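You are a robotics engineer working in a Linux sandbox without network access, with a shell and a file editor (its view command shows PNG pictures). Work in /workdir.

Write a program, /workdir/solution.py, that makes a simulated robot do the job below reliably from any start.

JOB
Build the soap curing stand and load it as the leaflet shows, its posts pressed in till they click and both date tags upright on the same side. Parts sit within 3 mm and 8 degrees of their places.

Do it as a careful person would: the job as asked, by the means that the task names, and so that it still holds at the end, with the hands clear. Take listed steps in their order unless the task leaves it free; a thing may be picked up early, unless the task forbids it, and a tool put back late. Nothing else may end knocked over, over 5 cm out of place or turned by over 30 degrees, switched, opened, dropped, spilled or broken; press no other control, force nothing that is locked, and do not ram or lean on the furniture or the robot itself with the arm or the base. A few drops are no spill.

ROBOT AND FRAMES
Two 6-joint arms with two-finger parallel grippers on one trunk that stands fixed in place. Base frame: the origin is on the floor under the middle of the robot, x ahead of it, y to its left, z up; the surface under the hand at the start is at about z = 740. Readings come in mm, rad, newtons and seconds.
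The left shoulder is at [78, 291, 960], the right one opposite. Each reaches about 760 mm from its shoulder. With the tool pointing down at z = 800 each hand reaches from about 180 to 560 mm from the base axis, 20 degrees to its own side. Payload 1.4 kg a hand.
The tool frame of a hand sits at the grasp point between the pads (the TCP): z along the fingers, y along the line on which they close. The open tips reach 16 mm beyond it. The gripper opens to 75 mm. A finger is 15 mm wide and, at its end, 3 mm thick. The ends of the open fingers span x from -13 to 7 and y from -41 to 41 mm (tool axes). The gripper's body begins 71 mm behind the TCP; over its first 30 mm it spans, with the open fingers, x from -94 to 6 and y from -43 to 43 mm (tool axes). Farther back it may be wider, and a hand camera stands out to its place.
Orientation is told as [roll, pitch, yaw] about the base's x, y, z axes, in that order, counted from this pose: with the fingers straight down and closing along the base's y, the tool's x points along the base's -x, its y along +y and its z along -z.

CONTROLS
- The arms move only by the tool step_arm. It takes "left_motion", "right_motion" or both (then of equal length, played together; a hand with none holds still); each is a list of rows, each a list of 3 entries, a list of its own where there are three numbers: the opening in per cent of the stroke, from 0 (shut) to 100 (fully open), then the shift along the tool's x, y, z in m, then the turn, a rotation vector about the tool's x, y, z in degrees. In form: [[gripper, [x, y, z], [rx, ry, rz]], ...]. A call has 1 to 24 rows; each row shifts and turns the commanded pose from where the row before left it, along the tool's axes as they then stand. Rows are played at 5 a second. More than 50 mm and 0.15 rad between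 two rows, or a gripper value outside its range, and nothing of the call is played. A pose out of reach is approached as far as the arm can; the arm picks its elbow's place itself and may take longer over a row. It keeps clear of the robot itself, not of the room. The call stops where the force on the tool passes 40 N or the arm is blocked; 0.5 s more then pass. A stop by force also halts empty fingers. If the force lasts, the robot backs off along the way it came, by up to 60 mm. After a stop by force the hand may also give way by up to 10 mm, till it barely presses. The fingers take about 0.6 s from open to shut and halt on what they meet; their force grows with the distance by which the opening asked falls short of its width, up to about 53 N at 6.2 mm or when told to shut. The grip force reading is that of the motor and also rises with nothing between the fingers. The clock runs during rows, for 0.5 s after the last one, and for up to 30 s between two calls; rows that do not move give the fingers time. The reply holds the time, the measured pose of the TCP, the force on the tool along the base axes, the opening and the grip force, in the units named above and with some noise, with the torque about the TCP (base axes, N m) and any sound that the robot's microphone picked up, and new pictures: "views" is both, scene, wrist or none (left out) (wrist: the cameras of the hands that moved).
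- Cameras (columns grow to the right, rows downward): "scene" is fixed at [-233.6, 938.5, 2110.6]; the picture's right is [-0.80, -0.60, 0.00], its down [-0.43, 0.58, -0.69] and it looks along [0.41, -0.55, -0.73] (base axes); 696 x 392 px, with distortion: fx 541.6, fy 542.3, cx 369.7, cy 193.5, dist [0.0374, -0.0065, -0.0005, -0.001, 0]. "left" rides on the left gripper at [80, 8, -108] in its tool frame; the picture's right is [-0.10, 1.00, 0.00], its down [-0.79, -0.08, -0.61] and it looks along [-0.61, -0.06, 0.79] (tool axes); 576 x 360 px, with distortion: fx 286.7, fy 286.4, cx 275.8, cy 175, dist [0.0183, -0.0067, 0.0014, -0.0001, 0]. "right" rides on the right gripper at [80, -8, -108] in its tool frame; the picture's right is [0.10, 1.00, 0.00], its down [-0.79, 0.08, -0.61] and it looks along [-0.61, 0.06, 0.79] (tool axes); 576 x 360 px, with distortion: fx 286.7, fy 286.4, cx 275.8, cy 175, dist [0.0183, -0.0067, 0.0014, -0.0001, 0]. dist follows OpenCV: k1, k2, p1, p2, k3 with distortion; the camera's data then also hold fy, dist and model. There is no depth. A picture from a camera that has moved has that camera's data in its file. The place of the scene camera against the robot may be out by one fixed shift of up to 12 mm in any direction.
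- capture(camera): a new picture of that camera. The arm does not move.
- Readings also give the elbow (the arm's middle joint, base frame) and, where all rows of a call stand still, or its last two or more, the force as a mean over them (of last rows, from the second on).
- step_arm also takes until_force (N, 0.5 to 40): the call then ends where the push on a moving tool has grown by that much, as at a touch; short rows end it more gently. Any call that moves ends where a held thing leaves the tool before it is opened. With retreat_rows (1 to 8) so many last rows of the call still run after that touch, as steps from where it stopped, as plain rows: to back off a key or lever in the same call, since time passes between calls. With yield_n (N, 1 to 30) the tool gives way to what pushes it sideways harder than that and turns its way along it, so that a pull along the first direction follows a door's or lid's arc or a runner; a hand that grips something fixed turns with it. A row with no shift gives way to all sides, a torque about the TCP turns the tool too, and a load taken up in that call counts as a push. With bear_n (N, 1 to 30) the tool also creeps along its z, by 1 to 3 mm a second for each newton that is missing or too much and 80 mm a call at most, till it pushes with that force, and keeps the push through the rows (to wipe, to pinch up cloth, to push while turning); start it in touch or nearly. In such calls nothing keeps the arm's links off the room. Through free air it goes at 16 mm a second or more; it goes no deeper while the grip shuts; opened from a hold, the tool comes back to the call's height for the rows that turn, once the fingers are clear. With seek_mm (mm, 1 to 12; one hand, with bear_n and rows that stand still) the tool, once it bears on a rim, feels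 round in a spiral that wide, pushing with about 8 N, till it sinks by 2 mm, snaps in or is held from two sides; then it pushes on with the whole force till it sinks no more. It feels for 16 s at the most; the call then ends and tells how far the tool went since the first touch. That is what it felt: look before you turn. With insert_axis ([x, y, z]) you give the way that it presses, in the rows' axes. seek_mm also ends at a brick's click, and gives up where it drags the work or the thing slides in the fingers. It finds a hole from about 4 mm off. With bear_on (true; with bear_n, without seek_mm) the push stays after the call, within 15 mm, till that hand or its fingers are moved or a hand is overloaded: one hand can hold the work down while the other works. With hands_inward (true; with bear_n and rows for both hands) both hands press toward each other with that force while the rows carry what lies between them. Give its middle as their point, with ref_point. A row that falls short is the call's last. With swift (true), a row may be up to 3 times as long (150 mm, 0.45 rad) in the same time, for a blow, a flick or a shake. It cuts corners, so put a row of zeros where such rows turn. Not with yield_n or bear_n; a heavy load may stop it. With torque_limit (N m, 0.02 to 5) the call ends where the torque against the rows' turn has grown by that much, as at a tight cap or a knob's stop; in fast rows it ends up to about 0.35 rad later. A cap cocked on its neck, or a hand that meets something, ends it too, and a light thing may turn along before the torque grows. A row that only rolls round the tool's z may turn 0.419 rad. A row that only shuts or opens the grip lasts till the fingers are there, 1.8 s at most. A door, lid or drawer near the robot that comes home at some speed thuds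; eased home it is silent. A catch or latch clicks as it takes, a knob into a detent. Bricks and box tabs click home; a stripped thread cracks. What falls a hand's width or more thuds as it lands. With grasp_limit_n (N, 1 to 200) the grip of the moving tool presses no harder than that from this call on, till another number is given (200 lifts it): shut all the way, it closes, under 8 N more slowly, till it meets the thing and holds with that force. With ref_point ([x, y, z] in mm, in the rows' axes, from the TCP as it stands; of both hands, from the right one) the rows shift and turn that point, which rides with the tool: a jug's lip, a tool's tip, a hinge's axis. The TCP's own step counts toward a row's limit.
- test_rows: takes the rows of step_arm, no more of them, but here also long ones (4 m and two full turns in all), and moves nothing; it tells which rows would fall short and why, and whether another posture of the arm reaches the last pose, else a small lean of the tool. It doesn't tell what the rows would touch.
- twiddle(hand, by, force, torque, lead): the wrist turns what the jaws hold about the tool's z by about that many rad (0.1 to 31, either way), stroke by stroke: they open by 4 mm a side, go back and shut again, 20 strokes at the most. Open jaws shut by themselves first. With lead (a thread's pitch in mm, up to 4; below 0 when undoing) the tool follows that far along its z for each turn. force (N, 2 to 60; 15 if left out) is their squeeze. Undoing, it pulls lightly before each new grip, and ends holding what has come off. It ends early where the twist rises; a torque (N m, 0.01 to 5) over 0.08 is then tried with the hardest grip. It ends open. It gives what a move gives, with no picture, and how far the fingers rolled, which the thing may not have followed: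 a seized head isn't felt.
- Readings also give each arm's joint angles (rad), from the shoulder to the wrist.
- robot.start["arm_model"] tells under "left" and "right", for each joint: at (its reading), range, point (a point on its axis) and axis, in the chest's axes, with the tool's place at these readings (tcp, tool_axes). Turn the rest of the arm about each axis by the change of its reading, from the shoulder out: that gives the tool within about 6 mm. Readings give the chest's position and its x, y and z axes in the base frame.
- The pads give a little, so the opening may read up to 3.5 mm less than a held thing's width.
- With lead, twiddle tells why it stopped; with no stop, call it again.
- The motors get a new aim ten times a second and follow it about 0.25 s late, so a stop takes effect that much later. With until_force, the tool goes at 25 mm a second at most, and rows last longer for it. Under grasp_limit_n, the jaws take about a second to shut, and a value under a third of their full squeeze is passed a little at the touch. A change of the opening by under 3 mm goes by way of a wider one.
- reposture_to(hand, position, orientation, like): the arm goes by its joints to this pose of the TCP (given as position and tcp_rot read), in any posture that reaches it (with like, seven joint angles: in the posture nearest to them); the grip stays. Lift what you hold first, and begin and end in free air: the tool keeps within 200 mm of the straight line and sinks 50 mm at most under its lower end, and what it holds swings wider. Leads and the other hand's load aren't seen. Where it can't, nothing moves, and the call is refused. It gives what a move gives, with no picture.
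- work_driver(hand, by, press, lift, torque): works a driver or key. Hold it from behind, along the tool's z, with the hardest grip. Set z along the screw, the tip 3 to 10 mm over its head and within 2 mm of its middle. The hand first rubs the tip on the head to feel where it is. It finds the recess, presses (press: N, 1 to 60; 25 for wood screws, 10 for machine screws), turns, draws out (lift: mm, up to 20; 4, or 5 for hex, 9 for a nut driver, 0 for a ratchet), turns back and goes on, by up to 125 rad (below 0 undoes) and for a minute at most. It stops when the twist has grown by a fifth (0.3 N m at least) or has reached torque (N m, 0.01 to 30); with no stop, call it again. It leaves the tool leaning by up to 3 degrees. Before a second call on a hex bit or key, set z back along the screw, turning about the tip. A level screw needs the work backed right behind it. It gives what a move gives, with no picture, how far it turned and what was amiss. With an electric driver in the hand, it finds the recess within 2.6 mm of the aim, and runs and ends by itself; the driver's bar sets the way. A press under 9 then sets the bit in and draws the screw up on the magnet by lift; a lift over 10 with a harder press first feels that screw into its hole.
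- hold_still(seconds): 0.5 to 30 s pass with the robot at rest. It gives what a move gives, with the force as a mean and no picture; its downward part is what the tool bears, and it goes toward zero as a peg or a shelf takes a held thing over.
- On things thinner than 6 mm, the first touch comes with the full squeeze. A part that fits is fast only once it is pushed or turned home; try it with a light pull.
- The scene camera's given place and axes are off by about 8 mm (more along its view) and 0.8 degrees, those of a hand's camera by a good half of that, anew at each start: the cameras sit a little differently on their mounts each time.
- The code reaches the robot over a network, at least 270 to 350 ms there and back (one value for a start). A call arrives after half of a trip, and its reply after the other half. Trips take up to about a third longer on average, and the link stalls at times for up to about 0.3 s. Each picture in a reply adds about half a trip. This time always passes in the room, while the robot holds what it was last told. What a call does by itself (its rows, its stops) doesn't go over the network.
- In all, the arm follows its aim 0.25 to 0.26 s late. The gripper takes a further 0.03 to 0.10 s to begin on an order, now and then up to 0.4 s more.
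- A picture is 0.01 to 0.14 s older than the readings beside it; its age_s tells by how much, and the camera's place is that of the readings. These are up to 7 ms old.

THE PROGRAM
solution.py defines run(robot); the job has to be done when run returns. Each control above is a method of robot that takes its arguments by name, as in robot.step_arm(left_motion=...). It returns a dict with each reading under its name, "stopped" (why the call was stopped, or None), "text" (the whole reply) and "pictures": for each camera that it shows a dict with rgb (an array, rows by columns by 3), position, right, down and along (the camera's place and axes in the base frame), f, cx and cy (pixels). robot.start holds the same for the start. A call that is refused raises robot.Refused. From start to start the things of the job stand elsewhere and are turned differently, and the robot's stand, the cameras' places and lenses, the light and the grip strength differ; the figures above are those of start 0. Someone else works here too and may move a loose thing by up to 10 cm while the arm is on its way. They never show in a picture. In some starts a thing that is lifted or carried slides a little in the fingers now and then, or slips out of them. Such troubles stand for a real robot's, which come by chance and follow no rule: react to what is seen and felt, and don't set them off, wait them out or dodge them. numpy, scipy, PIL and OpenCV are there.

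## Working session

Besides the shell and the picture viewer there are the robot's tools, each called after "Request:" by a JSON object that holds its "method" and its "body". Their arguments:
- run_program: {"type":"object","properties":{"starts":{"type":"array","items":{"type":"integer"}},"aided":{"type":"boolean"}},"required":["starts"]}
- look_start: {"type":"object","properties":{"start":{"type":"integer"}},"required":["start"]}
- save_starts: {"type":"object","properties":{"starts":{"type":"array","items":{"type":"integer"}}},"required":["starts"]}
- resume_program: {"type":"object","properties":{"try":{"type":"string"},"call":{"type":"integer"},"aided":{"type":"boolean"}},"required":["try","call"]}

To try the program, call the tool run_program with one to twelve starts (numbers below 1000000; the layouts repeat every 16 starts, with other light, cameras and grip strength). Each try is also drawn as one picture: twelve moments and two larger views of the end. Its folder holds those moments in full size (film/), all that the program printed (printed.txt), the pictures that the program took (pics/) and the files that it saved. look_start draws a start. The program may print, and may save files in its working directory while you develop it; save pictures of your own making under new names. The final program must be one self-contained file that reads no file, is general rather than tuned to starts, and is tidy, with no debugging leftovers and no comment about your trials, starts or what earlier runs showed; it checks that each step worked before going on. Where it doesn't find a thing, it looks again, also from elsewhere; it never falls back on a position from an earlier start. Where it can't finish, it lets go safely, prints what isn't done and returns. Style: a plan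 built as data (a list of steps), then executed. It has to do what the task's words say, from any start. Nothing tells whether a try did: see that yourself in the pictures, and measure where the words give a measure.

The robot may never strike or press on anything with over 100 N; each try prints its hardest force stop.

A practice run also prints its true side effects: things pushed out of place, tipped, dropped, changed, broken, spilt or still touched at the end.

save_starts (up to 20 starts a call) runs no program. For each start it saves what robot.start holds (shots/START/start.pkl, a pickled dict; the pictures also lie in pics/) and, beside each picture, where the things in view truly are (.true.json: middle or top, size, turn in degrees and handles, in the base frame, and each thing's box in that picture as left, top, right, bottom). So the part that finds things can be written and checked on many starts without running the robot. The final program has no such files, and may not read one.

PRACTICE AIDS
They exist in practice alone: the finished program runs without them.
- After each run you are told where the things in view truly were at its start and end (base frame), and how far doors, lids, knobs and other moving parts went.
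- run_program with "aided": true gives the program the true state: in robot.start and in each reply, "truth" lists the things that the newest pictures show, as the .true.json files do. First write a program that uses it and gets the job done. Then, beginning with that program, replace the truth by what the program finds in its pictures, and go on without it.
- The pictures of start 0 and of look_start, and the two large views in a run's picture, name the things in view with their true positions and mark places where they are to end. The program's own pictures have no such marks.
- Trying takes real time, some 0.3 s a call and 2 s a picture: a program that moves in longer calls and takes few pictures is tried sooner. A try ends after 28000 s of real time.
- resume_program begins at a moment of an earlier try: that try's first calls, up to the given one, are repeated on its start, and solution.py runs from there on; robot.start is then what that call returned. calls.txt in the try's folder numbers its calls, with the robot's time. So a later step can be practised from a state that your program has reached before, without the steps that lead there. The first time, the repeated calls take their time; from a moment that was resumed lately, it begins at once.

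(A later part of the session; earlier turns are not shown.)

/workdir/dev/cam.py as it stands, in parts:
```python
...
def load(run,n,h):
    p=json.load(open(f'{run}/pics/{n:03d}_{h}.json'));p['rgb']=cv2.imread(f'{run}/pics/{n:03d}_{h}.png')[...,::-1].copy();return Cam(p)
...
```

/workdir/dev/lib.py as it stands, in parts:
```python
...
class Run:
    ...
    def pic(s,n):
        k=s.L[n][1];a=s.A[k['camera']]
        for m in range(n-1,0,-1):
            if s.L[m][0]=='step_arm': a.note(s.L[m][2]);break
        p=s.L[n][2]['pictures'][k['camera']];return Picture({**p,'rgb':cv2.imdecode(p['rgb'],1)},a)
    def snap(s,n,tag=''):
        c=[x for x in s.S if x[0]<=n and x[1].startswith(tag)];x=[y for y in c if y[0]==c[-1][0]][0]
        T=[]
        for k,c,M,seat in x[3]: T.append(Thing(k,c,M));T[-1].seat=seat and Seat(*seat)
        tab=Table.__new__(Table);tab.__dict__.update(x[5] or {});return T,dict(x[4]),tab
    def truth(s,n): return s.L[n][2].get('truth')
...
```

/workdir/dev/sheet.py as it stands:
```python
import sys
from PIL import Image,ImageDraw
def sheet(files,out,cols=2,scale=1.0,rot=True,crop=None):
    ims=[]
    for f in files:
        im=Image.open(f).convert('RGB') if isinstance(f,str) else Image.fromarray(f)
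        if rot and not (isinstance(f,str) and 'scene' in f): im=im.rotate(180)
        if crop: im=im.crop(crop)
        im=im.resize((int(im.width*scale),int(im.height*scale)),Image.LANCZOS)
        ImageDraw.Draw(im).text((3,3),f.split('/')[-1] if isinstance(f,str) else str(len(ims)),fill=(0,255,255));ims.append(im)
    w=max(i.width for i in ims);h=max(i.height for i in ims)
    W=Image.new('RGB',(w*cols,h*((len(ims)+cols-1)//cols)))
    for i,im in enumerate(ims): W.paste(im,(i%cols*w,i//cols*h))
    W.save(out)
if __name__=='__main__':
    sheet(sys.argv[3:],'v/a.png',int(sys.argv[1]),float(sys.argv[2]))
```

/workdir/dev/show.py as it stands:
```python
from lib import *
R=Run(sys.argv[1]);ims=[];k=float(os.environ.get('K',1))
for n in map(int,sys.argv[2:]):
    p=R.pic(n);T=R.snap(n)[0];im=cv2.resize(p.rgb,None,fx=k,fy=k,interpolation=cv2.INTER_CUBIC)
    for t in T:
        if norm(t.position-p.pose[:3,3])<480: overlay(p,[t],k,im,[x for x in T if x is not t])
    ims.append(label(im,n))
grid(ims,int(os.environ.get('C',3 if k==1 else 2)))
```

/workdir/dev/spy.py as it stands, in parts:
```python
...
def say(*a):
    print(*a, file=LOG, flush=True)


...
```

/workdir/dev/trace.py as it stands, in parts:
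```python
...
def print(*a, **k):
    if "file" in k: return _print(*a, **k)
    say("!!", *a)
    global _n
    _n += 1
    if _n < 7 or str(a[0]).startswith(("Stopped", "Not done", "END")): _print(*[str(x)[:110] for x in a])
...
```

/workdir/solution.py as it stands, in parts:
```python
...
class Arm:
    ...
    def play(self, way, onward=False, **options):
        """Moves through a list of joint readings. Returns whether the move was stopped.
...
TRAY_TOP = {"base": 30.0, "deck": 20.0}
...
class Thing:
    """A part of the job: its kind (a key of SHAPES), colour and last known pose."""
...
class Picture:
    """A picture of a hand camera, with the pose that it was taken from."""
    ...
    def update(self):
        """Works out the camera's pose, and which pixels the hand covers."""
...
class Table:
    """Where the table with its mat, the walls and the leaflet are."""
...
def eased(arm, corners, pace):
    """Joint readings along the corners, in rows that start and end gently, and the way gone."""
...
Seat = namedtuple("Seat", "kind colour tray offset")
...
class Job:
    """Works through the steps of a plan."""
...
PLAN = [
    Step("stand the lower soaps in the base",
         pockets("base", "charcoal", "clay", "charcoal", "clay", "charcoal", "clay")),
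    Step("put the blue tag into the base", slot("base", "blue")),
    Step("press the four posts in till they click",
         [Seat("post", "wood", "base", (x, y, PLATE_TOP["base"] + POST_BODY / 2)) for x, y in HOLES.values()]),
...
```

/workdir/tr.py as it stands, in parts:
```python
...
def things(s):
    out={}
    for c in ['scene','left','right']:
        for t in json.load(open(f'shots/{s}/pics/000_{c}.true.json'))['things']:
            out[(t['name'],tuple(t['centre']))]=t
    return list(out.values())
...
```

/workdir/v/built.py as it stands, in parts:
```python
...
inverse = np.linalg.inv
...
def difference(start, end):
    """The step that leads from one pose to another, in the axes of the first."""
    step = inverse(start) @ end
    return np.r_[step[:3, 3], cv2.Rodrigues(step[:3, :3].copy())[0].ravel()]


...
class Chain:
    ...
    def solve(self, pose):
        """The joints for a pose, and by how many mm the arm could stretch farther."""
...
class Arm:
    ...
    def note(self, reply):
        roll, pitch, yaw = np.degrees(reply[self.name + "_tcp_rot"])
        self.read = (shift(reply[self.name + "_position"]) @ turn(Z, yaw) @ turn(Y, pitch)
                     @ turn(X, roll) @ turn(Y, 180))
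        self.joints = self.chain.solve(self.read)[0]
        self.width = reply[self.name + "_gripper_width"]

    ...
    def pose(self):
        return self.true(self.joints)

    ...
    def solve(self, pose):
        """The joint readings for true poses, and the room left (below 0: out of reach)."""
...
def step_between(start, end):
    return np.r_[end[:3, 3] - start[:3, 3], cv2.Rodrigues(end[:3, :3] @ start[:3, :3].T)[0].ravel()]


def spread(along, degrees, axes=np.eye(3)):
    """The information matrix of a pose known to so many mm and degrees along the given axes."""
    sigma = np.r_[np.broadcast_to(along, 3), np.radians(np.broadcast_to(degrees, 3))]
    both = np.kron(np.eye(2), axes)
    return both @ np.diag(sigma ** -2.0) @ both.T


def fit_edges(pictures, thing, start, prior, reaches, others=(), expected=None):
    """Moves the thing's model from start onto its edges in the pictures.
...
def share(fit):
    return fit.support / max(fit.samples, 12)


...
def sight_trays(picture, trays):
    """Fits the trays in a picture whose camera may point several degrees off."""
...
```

View /workdir/v/a.png

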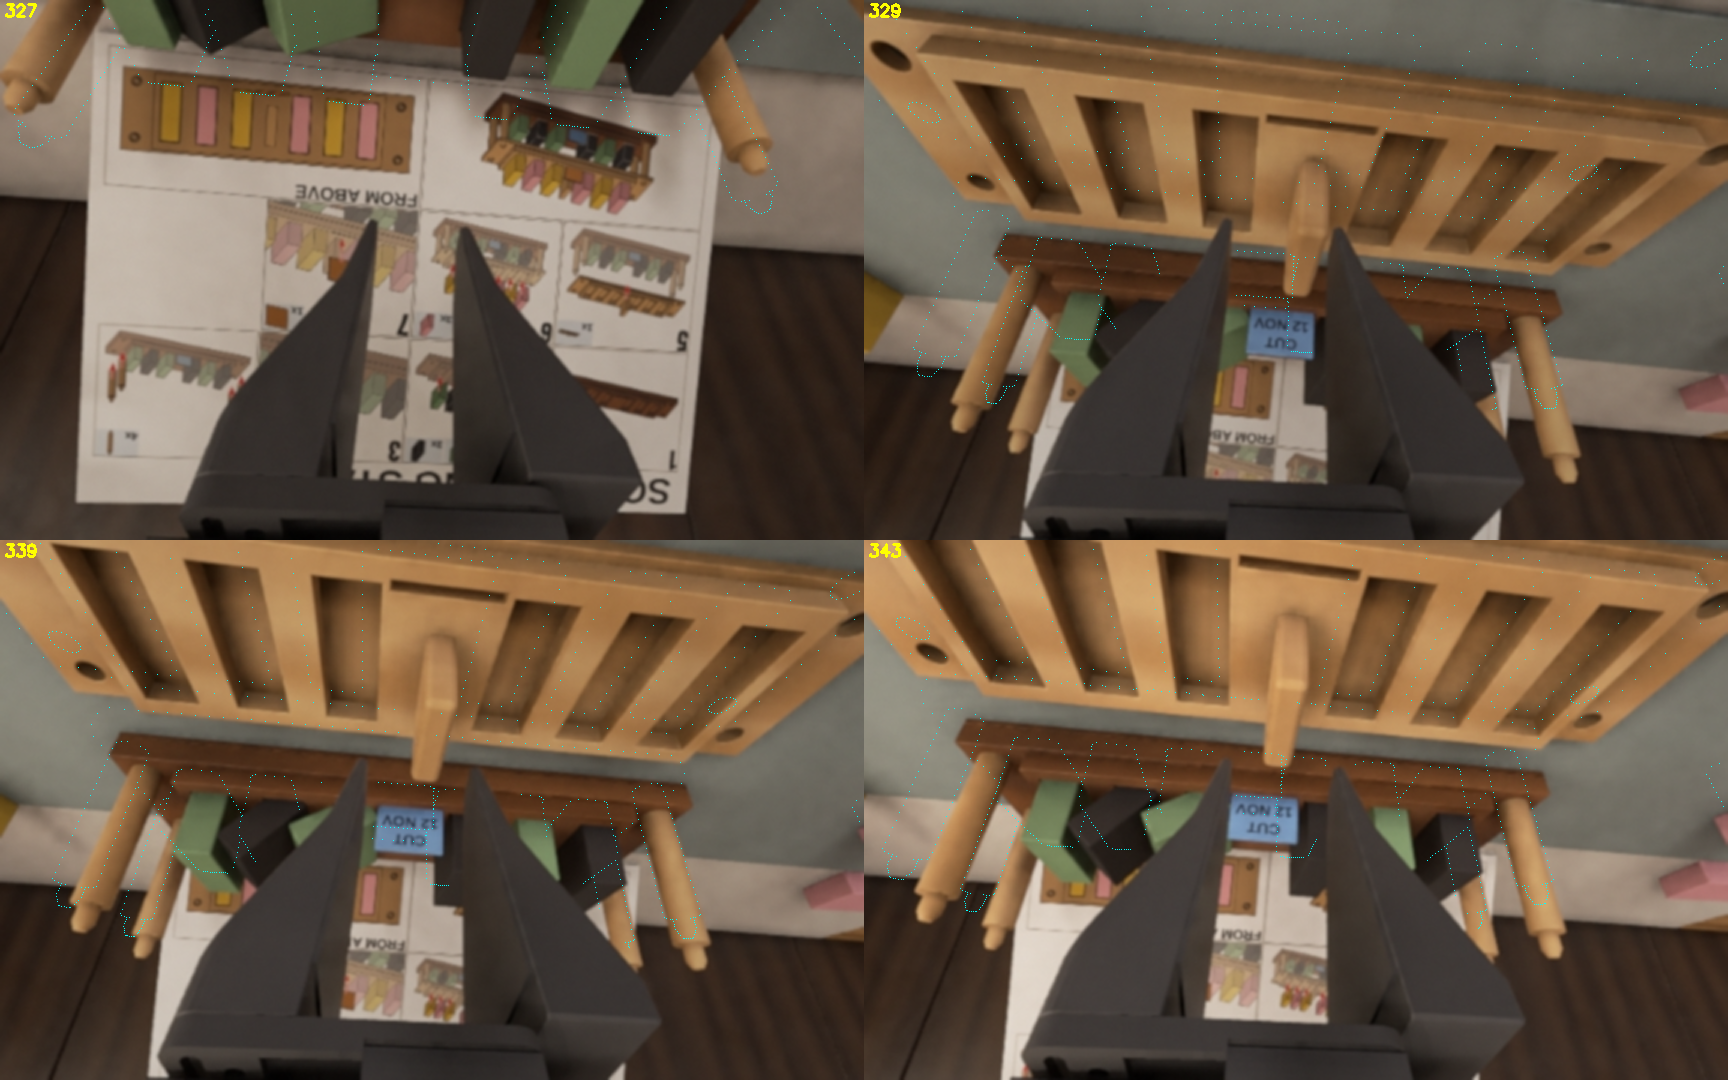

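```bash
cd /workdir && sed -n 440,540p runs/009_start5/log.txt | cut -c1-170; cd dev; cat > t20.py <<'E'
from lib import *
R=Run(sys.argv[1])
for n in range(int(sys.argv[2]),int(sys.argv[3])):
    if R.L[n][0]=='step_arm':
        r=R.L[n][2];h='left' if 'left_motion' in R.L[n][1] else 'right'
        a=R.A[h];a.note(r);print(n,h,np.array(r[h+'_joint angles']),a.joints,np.array(r[h+'_ft_torque']))
print(R.A['right'].error*np.r_[[57.3]*6,[1]*6,[57.3]*3]);print(R.A['left'].error*np.r_[[57.3]*6,[1]*6,[57.3]*3])
E
timeout 100 python t20.py 009_start5 300 332
```

```text
   #264 picture right
  tray None 
  confirm post [ 1.4 -0.8  1.6 -0.1  0.6 -0. ] share 0.70 n71
MOVE post [346.7 263.3 803.1] left w18 lean 29>29 askew 0 cost 1.2 SEAT [568.8  39.8 805. ]
   #265 t476/804/45 r n14  [ 250.3 -472.7 1010.9] F [ 1.5 -1.6  0.2] w 25.8 0.0  
   #266 t479/807/45 l n10  [329.7 264.4 875.6] F [-0.3  0.3  1.7] w 39.8 0.1  
   #267 picture left
  confirm post [-1.7 -0.9 -0.8  0.2 -0.2 -0. ] share 0.67 n80
   #268 t483/813/45 l n14 until=18 [345.5 262.1 807.6] F [ 0.  -0.6  0.4] w 39.8 0.2  
   #269 t484/814/45 l n1  [345.6 260.9 803.5] F [-2.9  0.5  0.8] w 39.8 0.0  
   #270 t485/816/45 l n2 until=18 [347.9 261.3 812.7] F [ 0.7  0.3 -1.1] w 39.8 0.0  
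   #271 t487/819/45 l n1 grasp=50 [346.9 262.7 812.9] F [-0.1  0.2 -0.1] w 16.6 46.7  
   #272 t489/822/45 l n4  [347.  262.6 838.3] F [ 0.8 -0.5 -1.8] w 16.6 46.3  
   #273 t492/828/45 l n13  [575.   41.4 848. ] F [ 2.2 -1.4  0.2] w 16.6 46.4  
   #274 picture left
  load [ 0.9 -0.6  0.7 -0.3 -0.5  0. ] share 0.59 n86 rel [ 1.6 -0.5 28.1 -0.4 -0.4  0.3]
  tray [-1.8  1.1 -2.  -0.3 -0.   0. ] 
   #275 t495/834/45 l n4  [568.3  42.3 830.2] F [0.8 0.3 0.3] w 16.6 46.7  
   #276 t496/835/45 l n1  [570.8  41.6 831.2] F [ 3.9 -2.3 -0.6] w 16.6 46.6  
   #277 t497/837/45 l n1  [573.4  41.1 834.8] F [ 1.7 -2.1 -0.4] w 16.6 46.3  
   #278 t498/839/45 l n1  [569.2  43.9 830.6] F [ 6.9 -3.3 -1. ] w 16.6 46.6  
   #279 t500/843/45 l n3  [570.1  43.6 824.6] F [-0.8  1.7  0.4] w 16.6 46.4  
  sunk to 7 [-1.2  1.1  8.1  0.1 -0.1 -0. ]
   #280 t501/846/45 l n2  [570.3  43.6 820.2] F [0.  1.3 1. ] w 16.6 46.1  
  sunk to 2 [-1.   1.1  3.7  0.2 -0.1 -0. ]
   #281 t502/849/45 l n2  [570.7  44.2 817. ] F [0.5 0.4 6.6] w 16.6 46.8  snap
  sunk to -3 [-0.6  1.7  0.5  0.1 -0.1  0.1]
  HOME post 0.5 snap
   #282 t504/852/45 l n1  [570.1  44.5 814. ] F [-3.   1.6  0.7] w 25.8 0.1  
   #283 t505/855/45 l n5  [562.3  47.9 844.2] F [ 0.6 -0.2 -0.9] w 25.8 0.1  
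   #284 picture left
  tray [-1.   0.4 -1.4 -0.2 -0.1 -0. ] 
  confirm post [ 2.3 -1.3  1.9  0.1  0.4 -0.1] share 0.75 n69
MOVE post [346.6 211.3 802.8] left w18 lean 22>22 askew 0 cost 0.1 SEAT [500.8  39.6 805. ]
   #285 t514/869/49 l n16  [335.  214.9 872.8] F [-1.2 -0.2  2.1] w 39.8 0.2  
   #286 picture left
  confirm post [ 0.2 -0.2 -0.2  0.3  0.1 -0. ] share 0.71 n74
   #287 t518/875/49 l n13 until=18 [346.6 213.4 815.5] F [-0.2  0.1  1.4] w 39.8 0.1  
   #288 t520/877/49 l n1 grasp=50 [347.6 213.6 814.9] F [ 0.  -0.3 -0.6] w 16.7 46.1  
   #289 t522/880/49 l n4  [346.8 213.1 839.3] F [-0.1  0.1 -1.3] w 16.7 45.7  
   #290 t524/887/49 l n10  [504.2  42.8 849.5] F [-4.   2.9 -0.2] w 16.7 46.1  
   #291 picture left
  load [-0.3 -0.2  1.2 -0.3  0.6 -0. ] share 0.67 n82 rel [ 1.5 -0.3 29.3 -0.3  0.6 -0. ]
  tray [-0.7  0.1 -1.9 -0.1 -0.2 -0. ] 
   #292 t527/892/49 l n4  [501.4  43.3 832.7] F [1.3 0.4 1.2] w 16.7 45.5  
   #293 t528/894/49 l n1  [500.5  42.8 831.1] F [ 3.3 -2.4 -0.7] w 16.7 45.8  
   #294 t529/896/49 l n1  [501.7  43.8 832.2] F [ 4.1 -2.7 -0.5] w 16.7 46.2  
   #295 t530/898/49 l n1  [503.2  42.9 835.2] F [-5.7  3.4 -0.4] w 16.7 46.0  
   #296 t532/901/49 l n3  [501.4  44.2 827.7] F [0.3 0.2 0.8] w 16.7 46.3  
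  sunk to 7 [-0.3  1.  10.3 -0.1 -0.1  0.1]
   #297 picture left
  load [-0.1  0.  -0.   0.1  0.1  0. ] share 0.66 n71 rel [-0.2  0.9  9.9 -0.  -0.1  0.2]
  tray [ 0.2  0.8 -1.9 -0.  -0.3 -0.1] 
  PECK post 10.2 
   #298 t534/907/50 l n3  [501.4  43.6 832.3] F [ 0.6 -1.  -2.2] w 16.7 45.5  
  sunk to 16 [-1.3 -0.2 14.8 -0.   0.   0.2]
   #299 t535/909/50 l n1  [504.5  42.9 836. ] F [-5.5  3.6 -0.6] w 16.7 45.6  
   #300 t536/911/50 l n1  [503.7  42.5 836.1] F [ 1.6 -0.8  0.9] w 16.7 45.9  
   #301 t537/913/50 l n1  [501.7  44.9 834. ] F [-5.   3.3 -0.7] w 16.7 46.2  
   #302 t538/914/50 l n1  [502.1  43.7 833.9] F [ 4.  -2.7 -1.4] w 16.7 46.0  
   #303 t540/917/50 l n4  [501.1  44.5 826.2] F [-0.3  0.9  1.8] w 16.7 45.8  
  sunk to 7 [-1.6  0.7  8.7  0.1  0.2 -0.1]
   #304 t541/920/50 l n2  [501.2  44.2 821.3] F [ 0.2 -0.7  0.5] w 16.7 45.9  
  sunk to 2 [-1.6  0.4  3.8  0.1  0.2 -0.1]
   #305 t542/924/50 l n2  [501.   44.3 818.7] F [ 1.7 -1.2  9.4] w 16.7 46.3  snap
  sunk to -3 [-1.8  0.5  1.2  0.1  0.2 -0.1]
  HOME post 1.2 snap
   #306 t544/926/50 l n1  [500.8  44.2 815.1] F [0.  0.9 1.5] w 25.6 0.0  
   #307 t546/928/50 l n5  [494.1  44.1 847. ] F [ 0.3  0.3 -1.5] w 25.6 0.1  
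   #308 picture left
  tray [-0.2 -0.6 -1.2  0.1 -0.3 -0.1] 
  confirm post [-0.4 -1.6  1.6  0.2  0.4  0.2] share 0.62 n68
MOVE post [346.8 159.  802.8] right w18 lean 22>22 askew 0 cost 0.7 SEAT [ 501.6 -284.6  805. ]
   #309 t552/937/51 l n18  [ 249.   472.  1010.4] F [2.  0.  0.6] w 25.6 0.1  
   #310 t558/944/51 r n22  [352.8 132.3 875.1] F [-0.5 -0.9  0.8] w 40.0 0.1  
   #311 picture right
  confirm post [ 0.9  3.2  1.5 -0.4  0.2  0.1] share 0.60 n74
   #312 t562/948/51 r n13 until=18 [359.8 142.5 809.5] F [-3.3 -4.6  0.5] w 40.0 0.2  
   #313 t564/950/51 r n1 grasp=50 [360.6 142.7 808.6] F [-2.  -2.9  0.4] w 16.7 46.7  
   #314 t565/954/51 r n4  [359.8 142.9 834.5] F [2.4 3.  0. ] w 16.7 46.9  
   #315 t570/963/52 r n22  [ 501.  -285.8  837.4] F [0.2 0.1 0. ] w 16.7 47.2  
   #316 picture right
  load [-1.   0.3  2.4 -0.1  0.7  0. ] share 0.63 n86 rel [-0.5 -0.6 30.4 -0.1  0.5 -0.1]
  tray [ 0.7  0.4 -0.9  0.2 -0.2  0.1] 
   #317 t573/968/52 r n4  [ 502.5 -283.1  820.4] F [ 0.8 -0.1  1.6] w 16.7 46.6  
   #318 t574/970/52 r n1  [ 501.4 -284.3  818.1] F [ 3.5  0.3 -1.1] w 16.7 46.4  
   #319 t575/972/52 r n1  [ 502.2 -285.1  820.7] F [ 3.5  0.3 -0.5] w 16.7 46.6  
   #320 t576/974/52 r n3  [ 501.4 -284.7  814.4] F [-0.2 -0.8  1.1] w 16.7 46.9  
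  sunk to 7 [-0.5  0.1  9.6  0.2 -0.3  0. ]
   #321 t578/976/52 r n2  [ 501.2 -285.7  808.5] F [0.1 1.1 1. ] w 16.7 46.9  
  sunk to 2 [-0.6 -1.   3.7  0.2 -0.2 -0. ]
   #322 t579/979/52 r n2  [ 500.9 -285.2  806. ] F [1.3 0.5 4.9] w 16.7 46.5  snap
  sunk to -3 [-0.8 -0.5  1.2  0.1 -0.1  0.1]
  HOME post 1.2 snap
   #323 t580/981/52 r n1  [ 500.8 -285.1  804.2] F [0.8 0.2 0.2] w 25.9 0.1  
   #324 t582/983/52 r n5  [ 495.6 -285.6  836.1] F [-0.1 -0.2 -0.5] w 25.9 0.0  
   #325 picture right
  tray [ 1.8 -0.4 -1.   0.2 -0.3  0.1] 
  confirm post [-0.3 -0.6  2.  -0.2  0.4  0.1] share 0.63 n71
MOVE deck [ 395.  -122.9  746. ] right w10 lean 22>22 askew 0 cost 0.3 SEAT [ 535.2 -122.4  846. ]
   #326 t586/987/52 r n8  [ 534.7 -131.8  916.3] F [-4.3 -2.3 -1.8] w 25.9 0.0  
300 left [0.55 0.89 0.   1.12 0.8  1.77 0.49] [0.55 0.89 1.12 0.8  1.77 0.49] [-0.03  0.03  0.06]
301 left [0.55 0.89 0.   1.12 0.81 1.77 0.49] [0.55 0.89 1.12 0.82 1.77 0.49] [0.01 0.   0.  ]
302 left [0.55 0.89 0.   1.13 0.81 1.77 0.49] [0.55 0.89 1.13 0.81 1.77 0.49] [-0.04  0.01  0.02]
303 left [0.55 0.89 0.   1.15 0.78 1.77 0.49] [0.55 0.89 1.15 0.78 1.77 0.49] [-0.04  0.05  0.  ]
304 left [0.55 0.9  0.   1.16 0.76 1.77 0.49] [0.55 0.9  1.16 0.76 1.77 0.49] [0.03 0.02 0.03]
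305 left [0.55 0.9  0.   1.17 0.76 1.77 0.49] [0.55 0.9  1.17 0.75 1.77 0.49] [0.09 0.19 0.01]
306 left [0.55 0.91 0.   1.17 0.75 1.76 0.49] [0.55 0.91 1.17 0.75 1.76 0.49] [0.06 0.04 0.01]
307 left [0.56 0.84 0.   1.16 0.82 1.76 0.49] [0.56 0.84 1.16 0.82 1.77 0.49] [ 0.01 -0.05 -0.04]
309 left [-0.73 -0.09  0.    1.77  1.24  1.55 -0.12] [-0.73 -0.09  1.77  1.24  1.55 -0.11] [0.   0.   0.01]
310 right [ 0.97  1.    0.    0.74  1.1   1.54 -0.09] [ 0.97  1.01  0.74  1.1   1.53 -0.09] [-0.01  0.04  0.04]
312 right [ 0.98  1.15  0.    0.73  0.99  1.55 -0.09] [ 0.98  1.15  0.73  1.    1.55 -0.09] [-0.01  0.04 -0.01]
313 right [ 0.98  1.15  0.    0.72  0.99  1.55 -0.09] [ 0.98  1.15  0.72  1.    1.55 -0.09] [-0.03  0.03  0.02]
314 right [ 0.98  1.15  0.    0.62  1.1   1.55 -0.09] [ 0.98  1.14  0.63  1.09  1.55 -0.09] [ 0.03 -0.01  0.01]
315 right [ 0.04  0.65  0.    1.52  0.68  1.59 -0.01] [ 0.04  0.65  1.52  0.68  1.59 -0.  ] [-0.04  0.04 -0.05]
317 right [ 0.04  0.68  0.    1.55  0.63  1.58 -0.01] [ 0.04  0.68  1.55  0.63  1.58 -0.01] [0.   0.07 0.01]
318 right [ 0.04  0.68  0.    1.56  0.61  1.58 -0.01] [ 0.04  0.68  1.56  0.61  1.58 -0.01] [-0.03  0.05 -0.06]
319 right [ 0.04  0.67  0.    1.57  0.6   1.58 -0.01] [ 0.04  0.67  1.57  0.6   1.58 -0.01] [ 0.    0.06 -0.02]
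320 right [ 0.04  0.67  0.    1.58  0.58  1.58 -0.01] [ 0.04  0.67  1.58  0.58  1.58 -0.01] [-0.01  0.06 -0.04]
321 right [ 0.04  0.69  0.    1.59  0.56  1.58 -0.01] [ 0.04  0.69  1.59  0.57  1.58 -0.01] [-0.03  0.06 -0.03]
322 right [ 0.04  0.69  0.    1.59  0.56  1.58 -0.01] [ 0.04  0.69  1.59  0.56  1.58 -0.01] [0.04 0.16 0.04]
323 right [ 0.04  0.69  0.    1.61  0.54  1.58 -0.01] [ 0.04  0.69  1.61  0.54  1.58 -0.01] [0.03 0.04 0.  ]
324 right [ 0.04  0.61  0.    1.59  0.62  1.58 -0.01] [ 0.04  0.61  1.6   0.62  1.58 -0.01] [-0.01 -0.07  0.02]
326 right [0.36 0.96 0.   0.65 1.27 1.7  0.29] [0.36 0.96 0.65 1.27 1.7  0.29] [ 0.01 -0.04  0.03]
328 right [0.52 0.4  0.   1.9  0.59 1.76 0.44] [0.51 0.4  1.9  0.59 1.76 0.44] [0.04 0.01 0.03]
330 right [0.48 0.5  0.   1.28 1.43 1.66 1.  ] [0.49 0.5  1.29 1.43 1.66 1.  ] [-0.02  0.02  0.02]
[ -0.1   -0.27  -0.35  -5.39  -0.14   2.28 -26.12  -2.37  -0.65  -1.78  -4.71   8.29  -0.39   0.27  -0.  ]
[-0.    0.24  0.03 -1.92  0.92  1.31 -9.43 -0.79  1.61  4.64  0.09 -6.4  -0.28 -0.13  0.07]
```

```bash
cd /workdir/dev; cat > t21.py <<'E'
from lib import *
R=Run(sys.argv[1]);D=np.array([1,1,1,57.3,57.3,57.3])
for n in map(int,sys.argv[2:]):
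    p=R.pic(n);print(n,difference(p.arm.pose,p.tool)*D,R.L[n][2]['pictures'][p.arm.name].get('age_s'),p.joints,[ (t['name'][-4:],t['centre'],t['yaw']) for t in R.truth(n) if 'deck' in t['name'] or 'base' in t['name']])
E
timeout 100 python t21.py 009_start5 316 325 327 329 331 333 335 337 339 341 343 347;K=1 C=3 timeout 100 python show.py 009_start5 325 327 329 331 333 335 337 339 347
```

```text
316 [-0.    0.36  0.23 -0.06  0.04 -0.13] 0.042 [ 0.04  0.65  1.52  0.68  1.59 -0.01] [('base', [536.0, -122.0, 761.0], -90.0), ('deck', [396.0, -122.0, 775.0], -90.0)]
325 [-0.43 -0.27 -0.58 -0.02  0.07 -0.04] 0.034 [ 0.04  0.61  1.59  0.63  1.58 -0.01] [('base', [536.0, -122.0, 761.0], -90.0), ('deck', [396.0, -122.0, 775.0], -90.0)]
327 [-1.91  0.08 -1.48 -0.12 -0.32  0.03] 0.014 [0.36 0.96 0.64 1.28 1.7  0.29] [('base', [536.0, -122.0, 761.0], -90.0), ('deck', [396.0, -122.0, 775.0], -90.0)]
329 [-0.67 -0.08 -0.21 -0.04  0.07 -0.04] 0.033 [0.51 0.4  1.9  0.6  1.76 0.44] [('base', [536.0, -122.0, 761.0], -90.0), ('deck', [396.0, -122.0, 775.0], -90.0)]
331 [-0.04 -0.86 -0.24  0.    0.08 -0.04] 0.02 [0.48 0.49 1.29 1.43 1.66 1.  ] [('base', [536.0, -122.0, 761.0], -90.0), ('deck', [396.0, -122.0, 775.0], -90.0)]
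333 [-1.03  0.43 -0.19  0.01 -0.03  0.03] 0.038 [ 0.45  0.48  1.32  1.4   1.51 -0.85] [('base', [536.0, -122.0, 761.0], -90.0), ('deck', [396.0, -122.0, 775.0], -90.0)]
335 [ 0.29 -0.22  0.18 -0.01  0.12  0.04] 0.023 [ 0.65 -0.29  2.42  0.55  1.8   0.31] [('base', [536.0, -122.0, 761.0], -90.0), ('deck', [396.0, -122.0, 775.0], -90.0)]
337 [-2.69  0.67 -0.64 -0.2  -0.57  0.06] 0.038 [0.36 0.94 0.71 1.23 1.72 0.3 ] [('base', [536.0, -122.0, 761.0], -90.0), ('deck', [396.0, -122.0, 775.0], -90.0)]
339 [-0.71 -0.14 -0.61 -0.09 -0.02 -0.02] 0.03 [0.5  0.39 1.89 0.61 1.75 0.42] [('base', [536.0, -122.0, 761.0], -90.0), ('deck', [396.0, -122.0, 775.0], -90.0)]
341 [-4.31  0.79 -3.39 -0.4  -0.96  0.08] 0.016 [0.37 0.95 0.67 1.25 1.72 0.3 ] [('base', [536.0, -122.0, 761.0], -90.0), ('deck', [396.0, -122.0, 775.0], -90.0)]
343 [-0.36 -0.23 -0.39 -0.01 -0.01  0.  ] 0.038 [0.5  0.4  1.84 0.61 1.75 0.42] [('base', [536.0, -122.0, 761.0], -90.0), ('deck', [396.0, -122.0, 775.0], -90.0)]
347 [-0.39 -0.28 -0.36  0.01  0.03 -0.  ] 0.026 [0.5  0.4  1.84 0.58 1.75 0.42] [('base', [536.0, -122.0, 761.0], -90.0), ('deck', [396.0, -122.0, 775.0], -90.0)]
```

View /workdir/v/a.png

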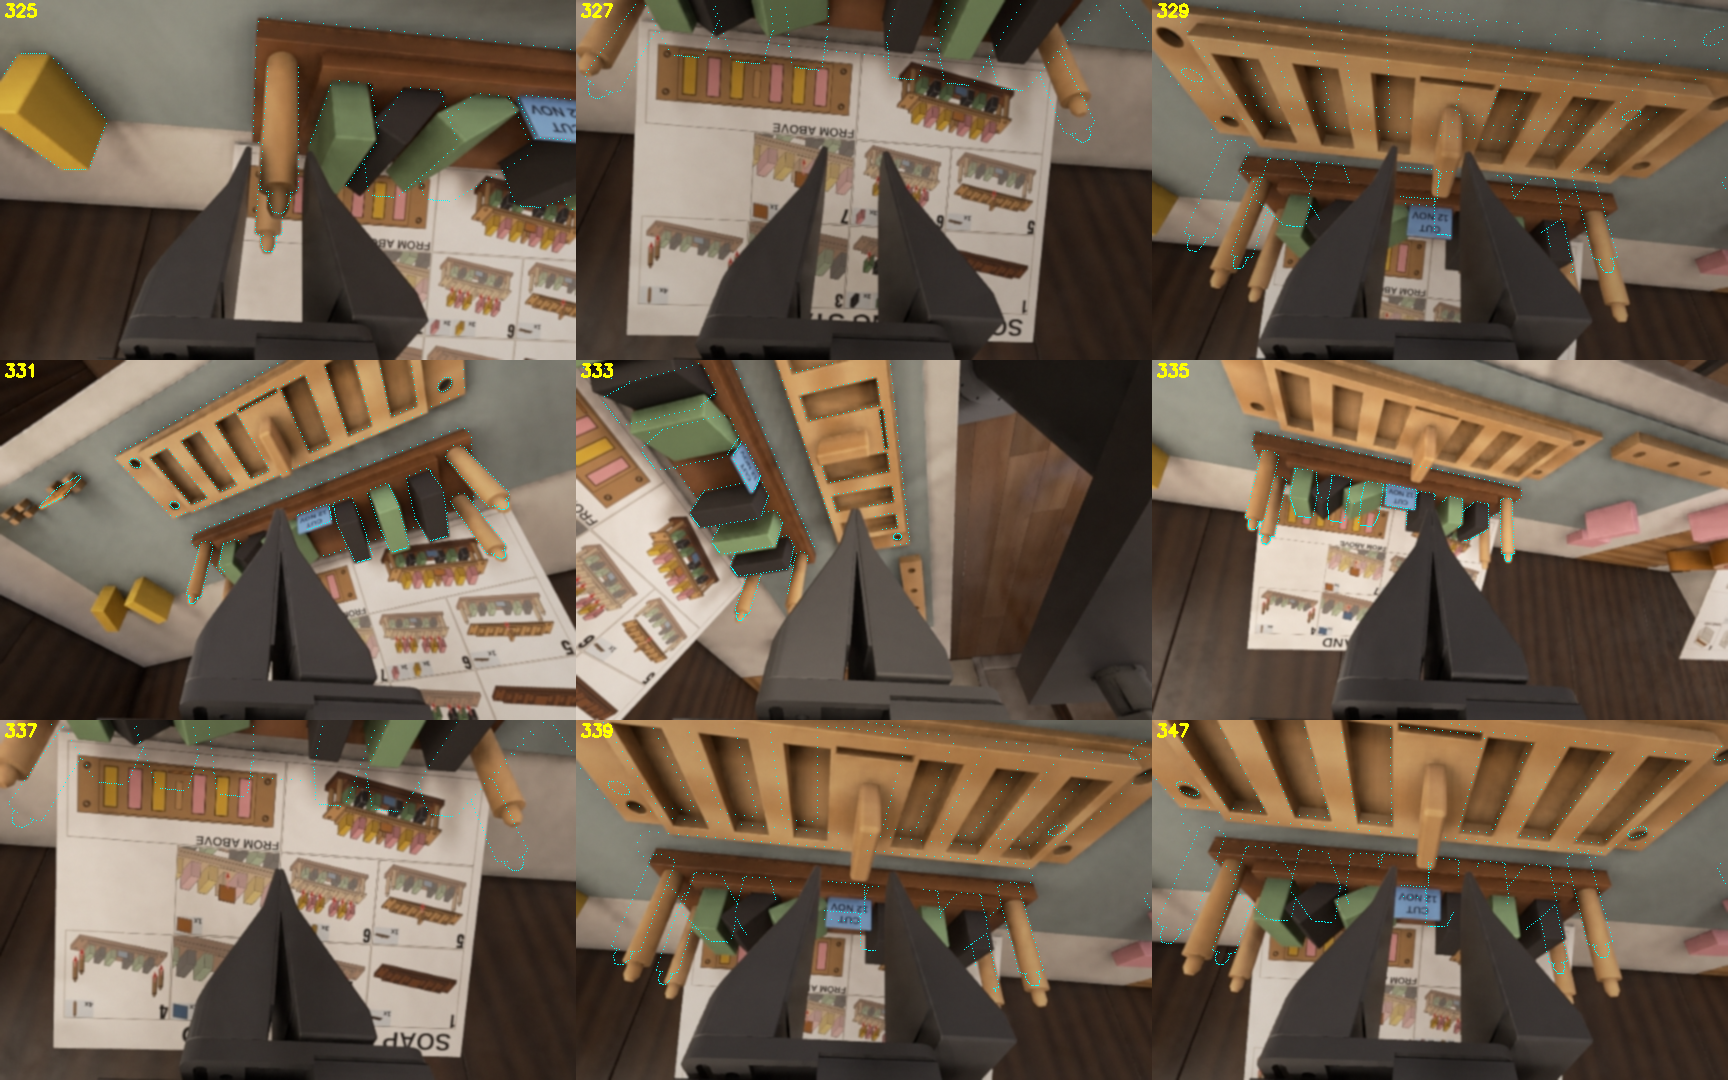

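```bash
cd /workdir/dev; cat > t22.py <<'E'
from lib import *
R=Run(sys.argv[1]);D=np.array([1,1,1,57.3,57.3,57.3])
T0=R.snap(int(sys.argv[2]))[0];deck=T0[1];print(deck.position)
for n in map(int,sys.argv[3:]):
    p=R.pic(n);f=sight_trays(p,[deck])[0]
    for k in range(3): f=fit_edges([p],deck,f.pose,spread(30,5),(4,3,2,2))
    cam=deck.pose@inverse(f.pose)@p.pose;tool=cam@inverse(p.arm.eye)
    print(n,'share %.2f'%share(f),'tool off (base axes)',step_between(p.tool,tool)*D,'joints',np.degrees(p.arm.solve(tool)[0]-p.joints),p.joints)
E
timeout 200 python t22.py 009_start5 326 329 331 333 335 339 343 347 356 364 373 382 391 399 406; cat ../runs/009_start5/calls.txt | sed -n 322,332p | cut -c1-300
```

```text
[ 394.97 -122.88  746.  ]
329 share 0.91 tool off (base axes) [-22.3  -14.77 -18.27  -2.13   3.33  -0.19] joints [-0.2  -0.23  4.49 -0.21  0.22 -0.09] [0.51 0.4  1.9  0.6  1.76 0.44]
331 share 0.87 tool off (base axes) [-1.46  1.   -1.67 -0.21 -0.2  -0.  ] joints [ 0.34 -0.29  0.78 -0.54  0.3   0.33] [0.48 0.49 1.29 1.43 1.66 1.  ]
333 share 0.87 tool off (base axes) [-2.26  0.68  0.72 -0.59 -0.53 -0.02] joints [ 0.56 -0.66  0.87 -0.46  0.8   0.54] [ 0.45  0.48  1.32  1.4   1.51 -0.85]
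335 share 0.92 tool off (base axes) [ 0.05  0.02 -0.07  0.08 -0.1  -0.04] joints [ 0.   -0.09  0.12 -0.16  0.02  0.04] [ 0.65 -0.29  2.42  0.55  1.8   0.31]
339 share 0.92 tool off (base axes) [-8.45 -6.35 -7.77 -0.87  1.29 -0.17] joints [-0.16 -0.11  1.86 -0.17  0.15 -0.05] [0.5  0.39 1.89 0.61 1.75 0.42]
343 share 0.94 tool off (base axes) [-15.19 -10.42 -14.35  -1.54   2.38  -0.17] joints [-0.18 -0.15  3.26 -0.22  0.19 -0.08] [0.5  0.4  1.84 0.61 1.75 0.42]
347 share 0.95 tool off (base axes) [-16.79 -11.45 -16.    -1.68   2.62  -0.16] joints [-0.2  -0.18  3.61 -0.27  0.18 -0.12] [0.5  0.4  1.84 0.58 1.75 0.42]
356 share 0.94 tool off (base axes) [-18.52 -11.86 -17.68  -1.83   2.95  -0.16] joints [-0.14 -0.15  3.86 -0.17  0.19 -0.06] [0.5  0.4  1.83 0.59 1.75 0.42]
364 share 0.95 tool off (base axes) [-19.63 -12.99 -18.84  -1.95   3.1   -0.18] joints [-0.19 -0.17  4.18 -0.28  0.21 -0.09] [0.5  0.4  1.83 0.6  1.75 0.42]
373 share 0.94 tool off (base axes) [-20.7  -13.84 -20.03  -2.09   3.28  -0.17] joints [-0.2  -0.21  4.45 -0.27  0.2  -0.12] [0.51 0.4  1.83 0.6  1.75 0.42]
382 share 0.94 tool off (base axes) [-21.62 -14.17 -21.19  -2.15   3.45  -0.19] joints [-0.19 -0.19  4.62 -0.27  0.21 -0.09] [0.5  0.41 1.81 0.59 1.75 0.42]
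391 share 0.94 tool off (base axes) [-19.36 -12.6  -19.01  -2.02   3.08  -0.08] joints [-0.12 -0.18  4.12 -0.21  0.24 -0.15] [0.51 0.39 1.82 0.59 1.75 0.42]
399 share 0.95 tool off (base axes) [-15.9  -10.26 -15.76  -1.63   2.54  -0.14] joints [-0.11 -0.11  3.38 -0.2   0.2  -0.06] [0.5  0.41 1.81 0.59 1.75 0.42]
406 share 0.95 tool off (base axes) [-18.81 -12.64 -17.91  -1.9    2.97  -0.18] joints [-0.18 -0.19  4.01 -0.22  0.21 -0.09] [0.51 0.4  1.83 0.6  1.75 0.42]
322 579.1 s step_arm
323 580.4 s step_arm
324 582.3 s step_arm
325 582.7 s capture
326 585.6 s step_arm
327 585.9 s capture
328 588.4 s step_arm
329 588.8 s capture
330 591.6 s step_arm
331 592.1 s capture
332 596.5 s step_arm
```

```bash
cd /workdir; cat > dev/restore.py <<'E'


def restore(robot, d, n):
    """dev only: the Job as it stood at call n of a run"""
    d = "/workdir/runs/" + d
    st = pickle.load(open(d + "/log.pkl", "rb")); now = robot.start; robot.start = st
    job = Job(robot, PLAN); robot.start = now; sc = job.scene
    f, S = open(d + "/state.pkl", "rb"), []
    while True:
        try: S.append(pickle.load(f))
        except Exception: break
    x = [s for s in S if s[0] <= n][-1]
    for a, e in zip(sc.arms, x[2]): a.error = e; a.note(now); a.opening, a.aimed = a.width, a.joints
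    for k, c, M, seat in x[3]: sc.things.append(Thing(k, c, M)); sc.things[-1].seat = seat and Seat(*seat)
    sc.trays = {t.kind: t for t in sc.things if t.kind in TRAY_TOP}
    sc.table = Table.__new__(Table); sc.table.__dict__.update(x[5])
    sc.active = min(sc.arms, key=lambda a: abs(a.pose[1, 3]) - a.pose[0, 3])
    return job
E
cat > dev/x_ring.py <<'E'


def _run(robot):
    job = restore(robot, "009_start5", 327); sc = job.scene; arm = sc.arms[0]; deck = sc.trays["deck"]
    far = arm.joints.copy(); near = np.array([0.5, 0.39, 1.89, 0.61, 1.75, 0.42])
    def watch(tag, count):
        for k in range(count):
            r = robot.capture(camera="right"); p = Picture(r["pictures"]["right"], arm)
            pics.append((tag, r["time_s"], r["pictures"]["right"]["age_s"], p))
    pics = []
    for pace in (40, 24, 14):
        arm.play(eased(arm, [arm.joints, near], pace)[0][1:]); watch("pace %d" % pace, 6 if pace == 40 else 3)
        arm.play(eased(arm, [arm.joints, far], pace)[0][1:]); robot.hold_still(seconds=1)
    for tag, t, age, p in pics:
        f = sight_trays(p, [deck])[0]
        for k in range(3): f = fit_edges([p], deck, f.pose, spread(30, 5), (4, 3, 2, 2))
        tool = deck.pose @ inverse(f.pose) @ p.pose @ inverse(arm.eye)
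        say(tag, t, age, "share %.2f" % share(f), "joints off", np.degrees(arm.solve(tool)[0] - p.joints), "read", np.degrees(p.joints - near))
E
cat src/*.py dev/spy.py dev/trace.py dev/restore.py dev/x_ring.py > solution.py; python -c "import solution"
```

```text
(no output)
```

Request:
{"method": "resume_program", "body": {"try": "009_start5", "call": 327}}

```text
start 5: the program ran to its end; ended at 579 s after 2 calls; force stops 0; side effects: none; picture: runs/012_start5/film.png
truly, at the start (base frame, mm): curing stand base middle [536.0, -122.0, 761.0], turned -90.0 degrees; upper deck middle [396.0, -122.0, 775.0], turned -90.0 degrees; fresh charcoal soap middle [418.0, -448.0, 771.0], turned 70.0 degrees; fresh clay soap middle [535.0, 167.0, 771.0], turned 97.0 degrees; fresh charcoal soap middle [436.0, -357.0, 771.0], turned -90.0 degrees; fresh clay soap middle [474.0, 300.0, 771.0], turned 85.0 degrees; fresh charcoal soap middle [415.0, 174.0, 771.0], turned -73.0 degrees; fresh clay soap middle [463.0, -532.0, 771.0], turned -64.0 degrees; fresh rose soap middle [493.0, 233.0, 771.0], turned 72.0 degrees; fresh honey soap middle [300.0, -526.0, 765.0], turned 174.0 degrees; fresh rose soap middle [434.0, 394.0, 765.0], turned 86.0 degrees; fresh honey soap middle [563.0, -441.0, 771.0], turned 97.0 degrees; fresh rose soap middle [630.0, 329.0, 751.0], turned 5.0 degrees; fresh honey soap middle [553.0, -524.0, 771.0], turned 62.0 degrees; blue date tag middle [348.0, -472.0, 766.0], turned -90.0 degrees; orange date tag middle [348.0, -382.0, 766.0], turned -90.0 degrees
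truly, at the end (base frame, mm): curing stand base middle [536.0, -122.0, 761.0], turned -90.0 degrees; upper deck middle [396.0, -122.0, 775.0], turned -90.0 degrees; fresh charcoal soap middle [536.0, -86.0, 789.0], turned 88.0 degrees; fresh clay soap middle [536.0, -158.0, 789.0], turned 92.0 degrees; fresh charcoal soap middle [536.0, -200.0, 789.0], turned -90.0 degrees; fresh clay soap middle [537.0, -43.0, 789.0], turned 89.0 degrees; fresh charcoal soap middle [535.0, 0.0, 789.0], turned -90.0 degrees; fresh clay soap middle [537.0, -244.0, 789.0], turned -89.0 degrees; fresh rose soap middle [493.0, 233.0, 771.0], turned 72.0 degrees; fresh honey soap middle [300.0, -526.0, 765.0], turned 174.0 degrees; fresh rose soap middle [434.0, 394.0, 765.0], turned 86.0 degrees; fresh honey soap middle [563.0, -441.0, 771.0], turned 97.0 degrees; fresh rose soap middle [630.0, 329.0, 751.0], turned 5.0 degrees; fresh honey soap middle [553.0, -524.0, 771.0], turned 62.0 degrees; blue date tag middle [455.0, -122.0, 759.0], turned -90.0 degrees; corner post middle [570.0, 40.0, 806.0], turned -120.0 degrees
                                   ~~~~~^^^^^^^^^^^^^^^^^^^^^^^^^^^^^^^^^^^^^^^^^^
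  File "solution.py", line 2014, in watch
    pics.append((tag, r["time_s"], r["pictures"]["right"]["age_s"], p))
                      ~^^^^^^^^^^
KeyError: 'time_s'

END calls 2 cpu 1 troubles 0 seated 11
```

```bash
cd /workdir; sed -i 's/r\["time_s"\], r/r["text"][:60], r/' dev/x_ring.py; cat src/*.py dev/spy.py dev/trace.py dev/restore.py dev/x_ring.py > solution.py; python -c "import solution"
```

```text
(no output)
```

Request:
{"method": "resume_program", "body": {"try": "009_start5", "call": 327}}

```text
start 5: the program ran to its end; ended at 606 s after 21 calls; force stops 0; side effects: none; picture: runs/013_start5/film.png
truly, at the start (base frame, mm): curing stand base middle [536.0, -122.0, 761.0], turned -90.0 degrees; upper deck middle [396.0, -122.0, 775.0], turned -90.0 degrees; fresh charcoal soap middle [418.0, -448.0, 771.0], turned 70.0 degrees; fresh clay soap middle [535.0, 167.0, 771.0], turned 97.0 degrees; fresh charcoal soap middle [436.0, -357.0, 771.0], turned -90.0 degrees; fresh clay soap middle [474.0, 300.0, 771.0], turned 85.0 degrees; fresh charcoal soap middle [415.0, 174.0, 771.0], turned -73.0 degrees; fresh clay soap middle [463.0, -532.0, 771.0], turned -64.0 degrees; fresh rose soap middle [493.0, 233.0, 771.0], turned 72.0 degrees; fresh honey soap middle [300.0, -526.0, 765.0], turned 174.0 degrees; fresh rose soap middle [434.0, 394.0, 765.0], turned 86.0 degrees; fresh honey soap middle [563.0, -441.0, 771.0], turned 97.0 degrees; fresh rose soap middle [630.0, 329.0, 751.0], turned 5.0 degrees; fresh honey soap middle [553.0, -524.0, 771.0], turned 62.0 degrees; blue date tag middle [348.0, -472.0, 766.0], turned -90.0 degrees; orange date tag middle [348.0, -382.0, 766.0], turned -90.0 degrees
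truly, at the end (base frame, mm): curing stand base middle [536.0, -122.0, 761.0], turned -90.0 degrees; upper deck middle [396.0, -122.0, 775.0], turned -90.0 degrees; fresh charcoal soap middle [536.0, -86.0, 789.0], turned 88.0 degrees; fresh clay soap middle [536.0, -158.0, 789.0], turned 92.0 degrees; fresh charcoal soap middle [536.0, -200.0, 789.0], turned -90.0 degrees; fresh clay soap middle [537.0, -43.0, 789.0], turned 89.0 degrees; fresh charcoal soap middle [535.0, 0.0, 789.0], turned -90.0 degrees; fresh clay soap middle [537.0, -244.0, 789.0], turned -89.0 degrees; fresh rose soap middle [493.0, 233.0, 771.0], turned 72.0 degrees; fresh honey soap middle [300.0, -526.0, 765.0], turned 174.0 degrees; fresh rose soap middle [434.0, 394.0, 765.0], turned 86.0 degrees; fresh honey soap middle [563.0, -441.0, 771.0], turned 97.0 degrees; fresh rose soap middle [630.0, 329.0, 751.0], turned 5.0 degrees; fresh honey soap middle [553.0, -524.0, 771.0], turned 62.0 degrees; blue date tag middle [455.0, -122.0, 759.0], turned -90.0 degrees; corner post middle [570.0, 40.0, 806.0], turned -120.0 degrees
END calls 21 cpu 2 troubles 0 seated 11
```

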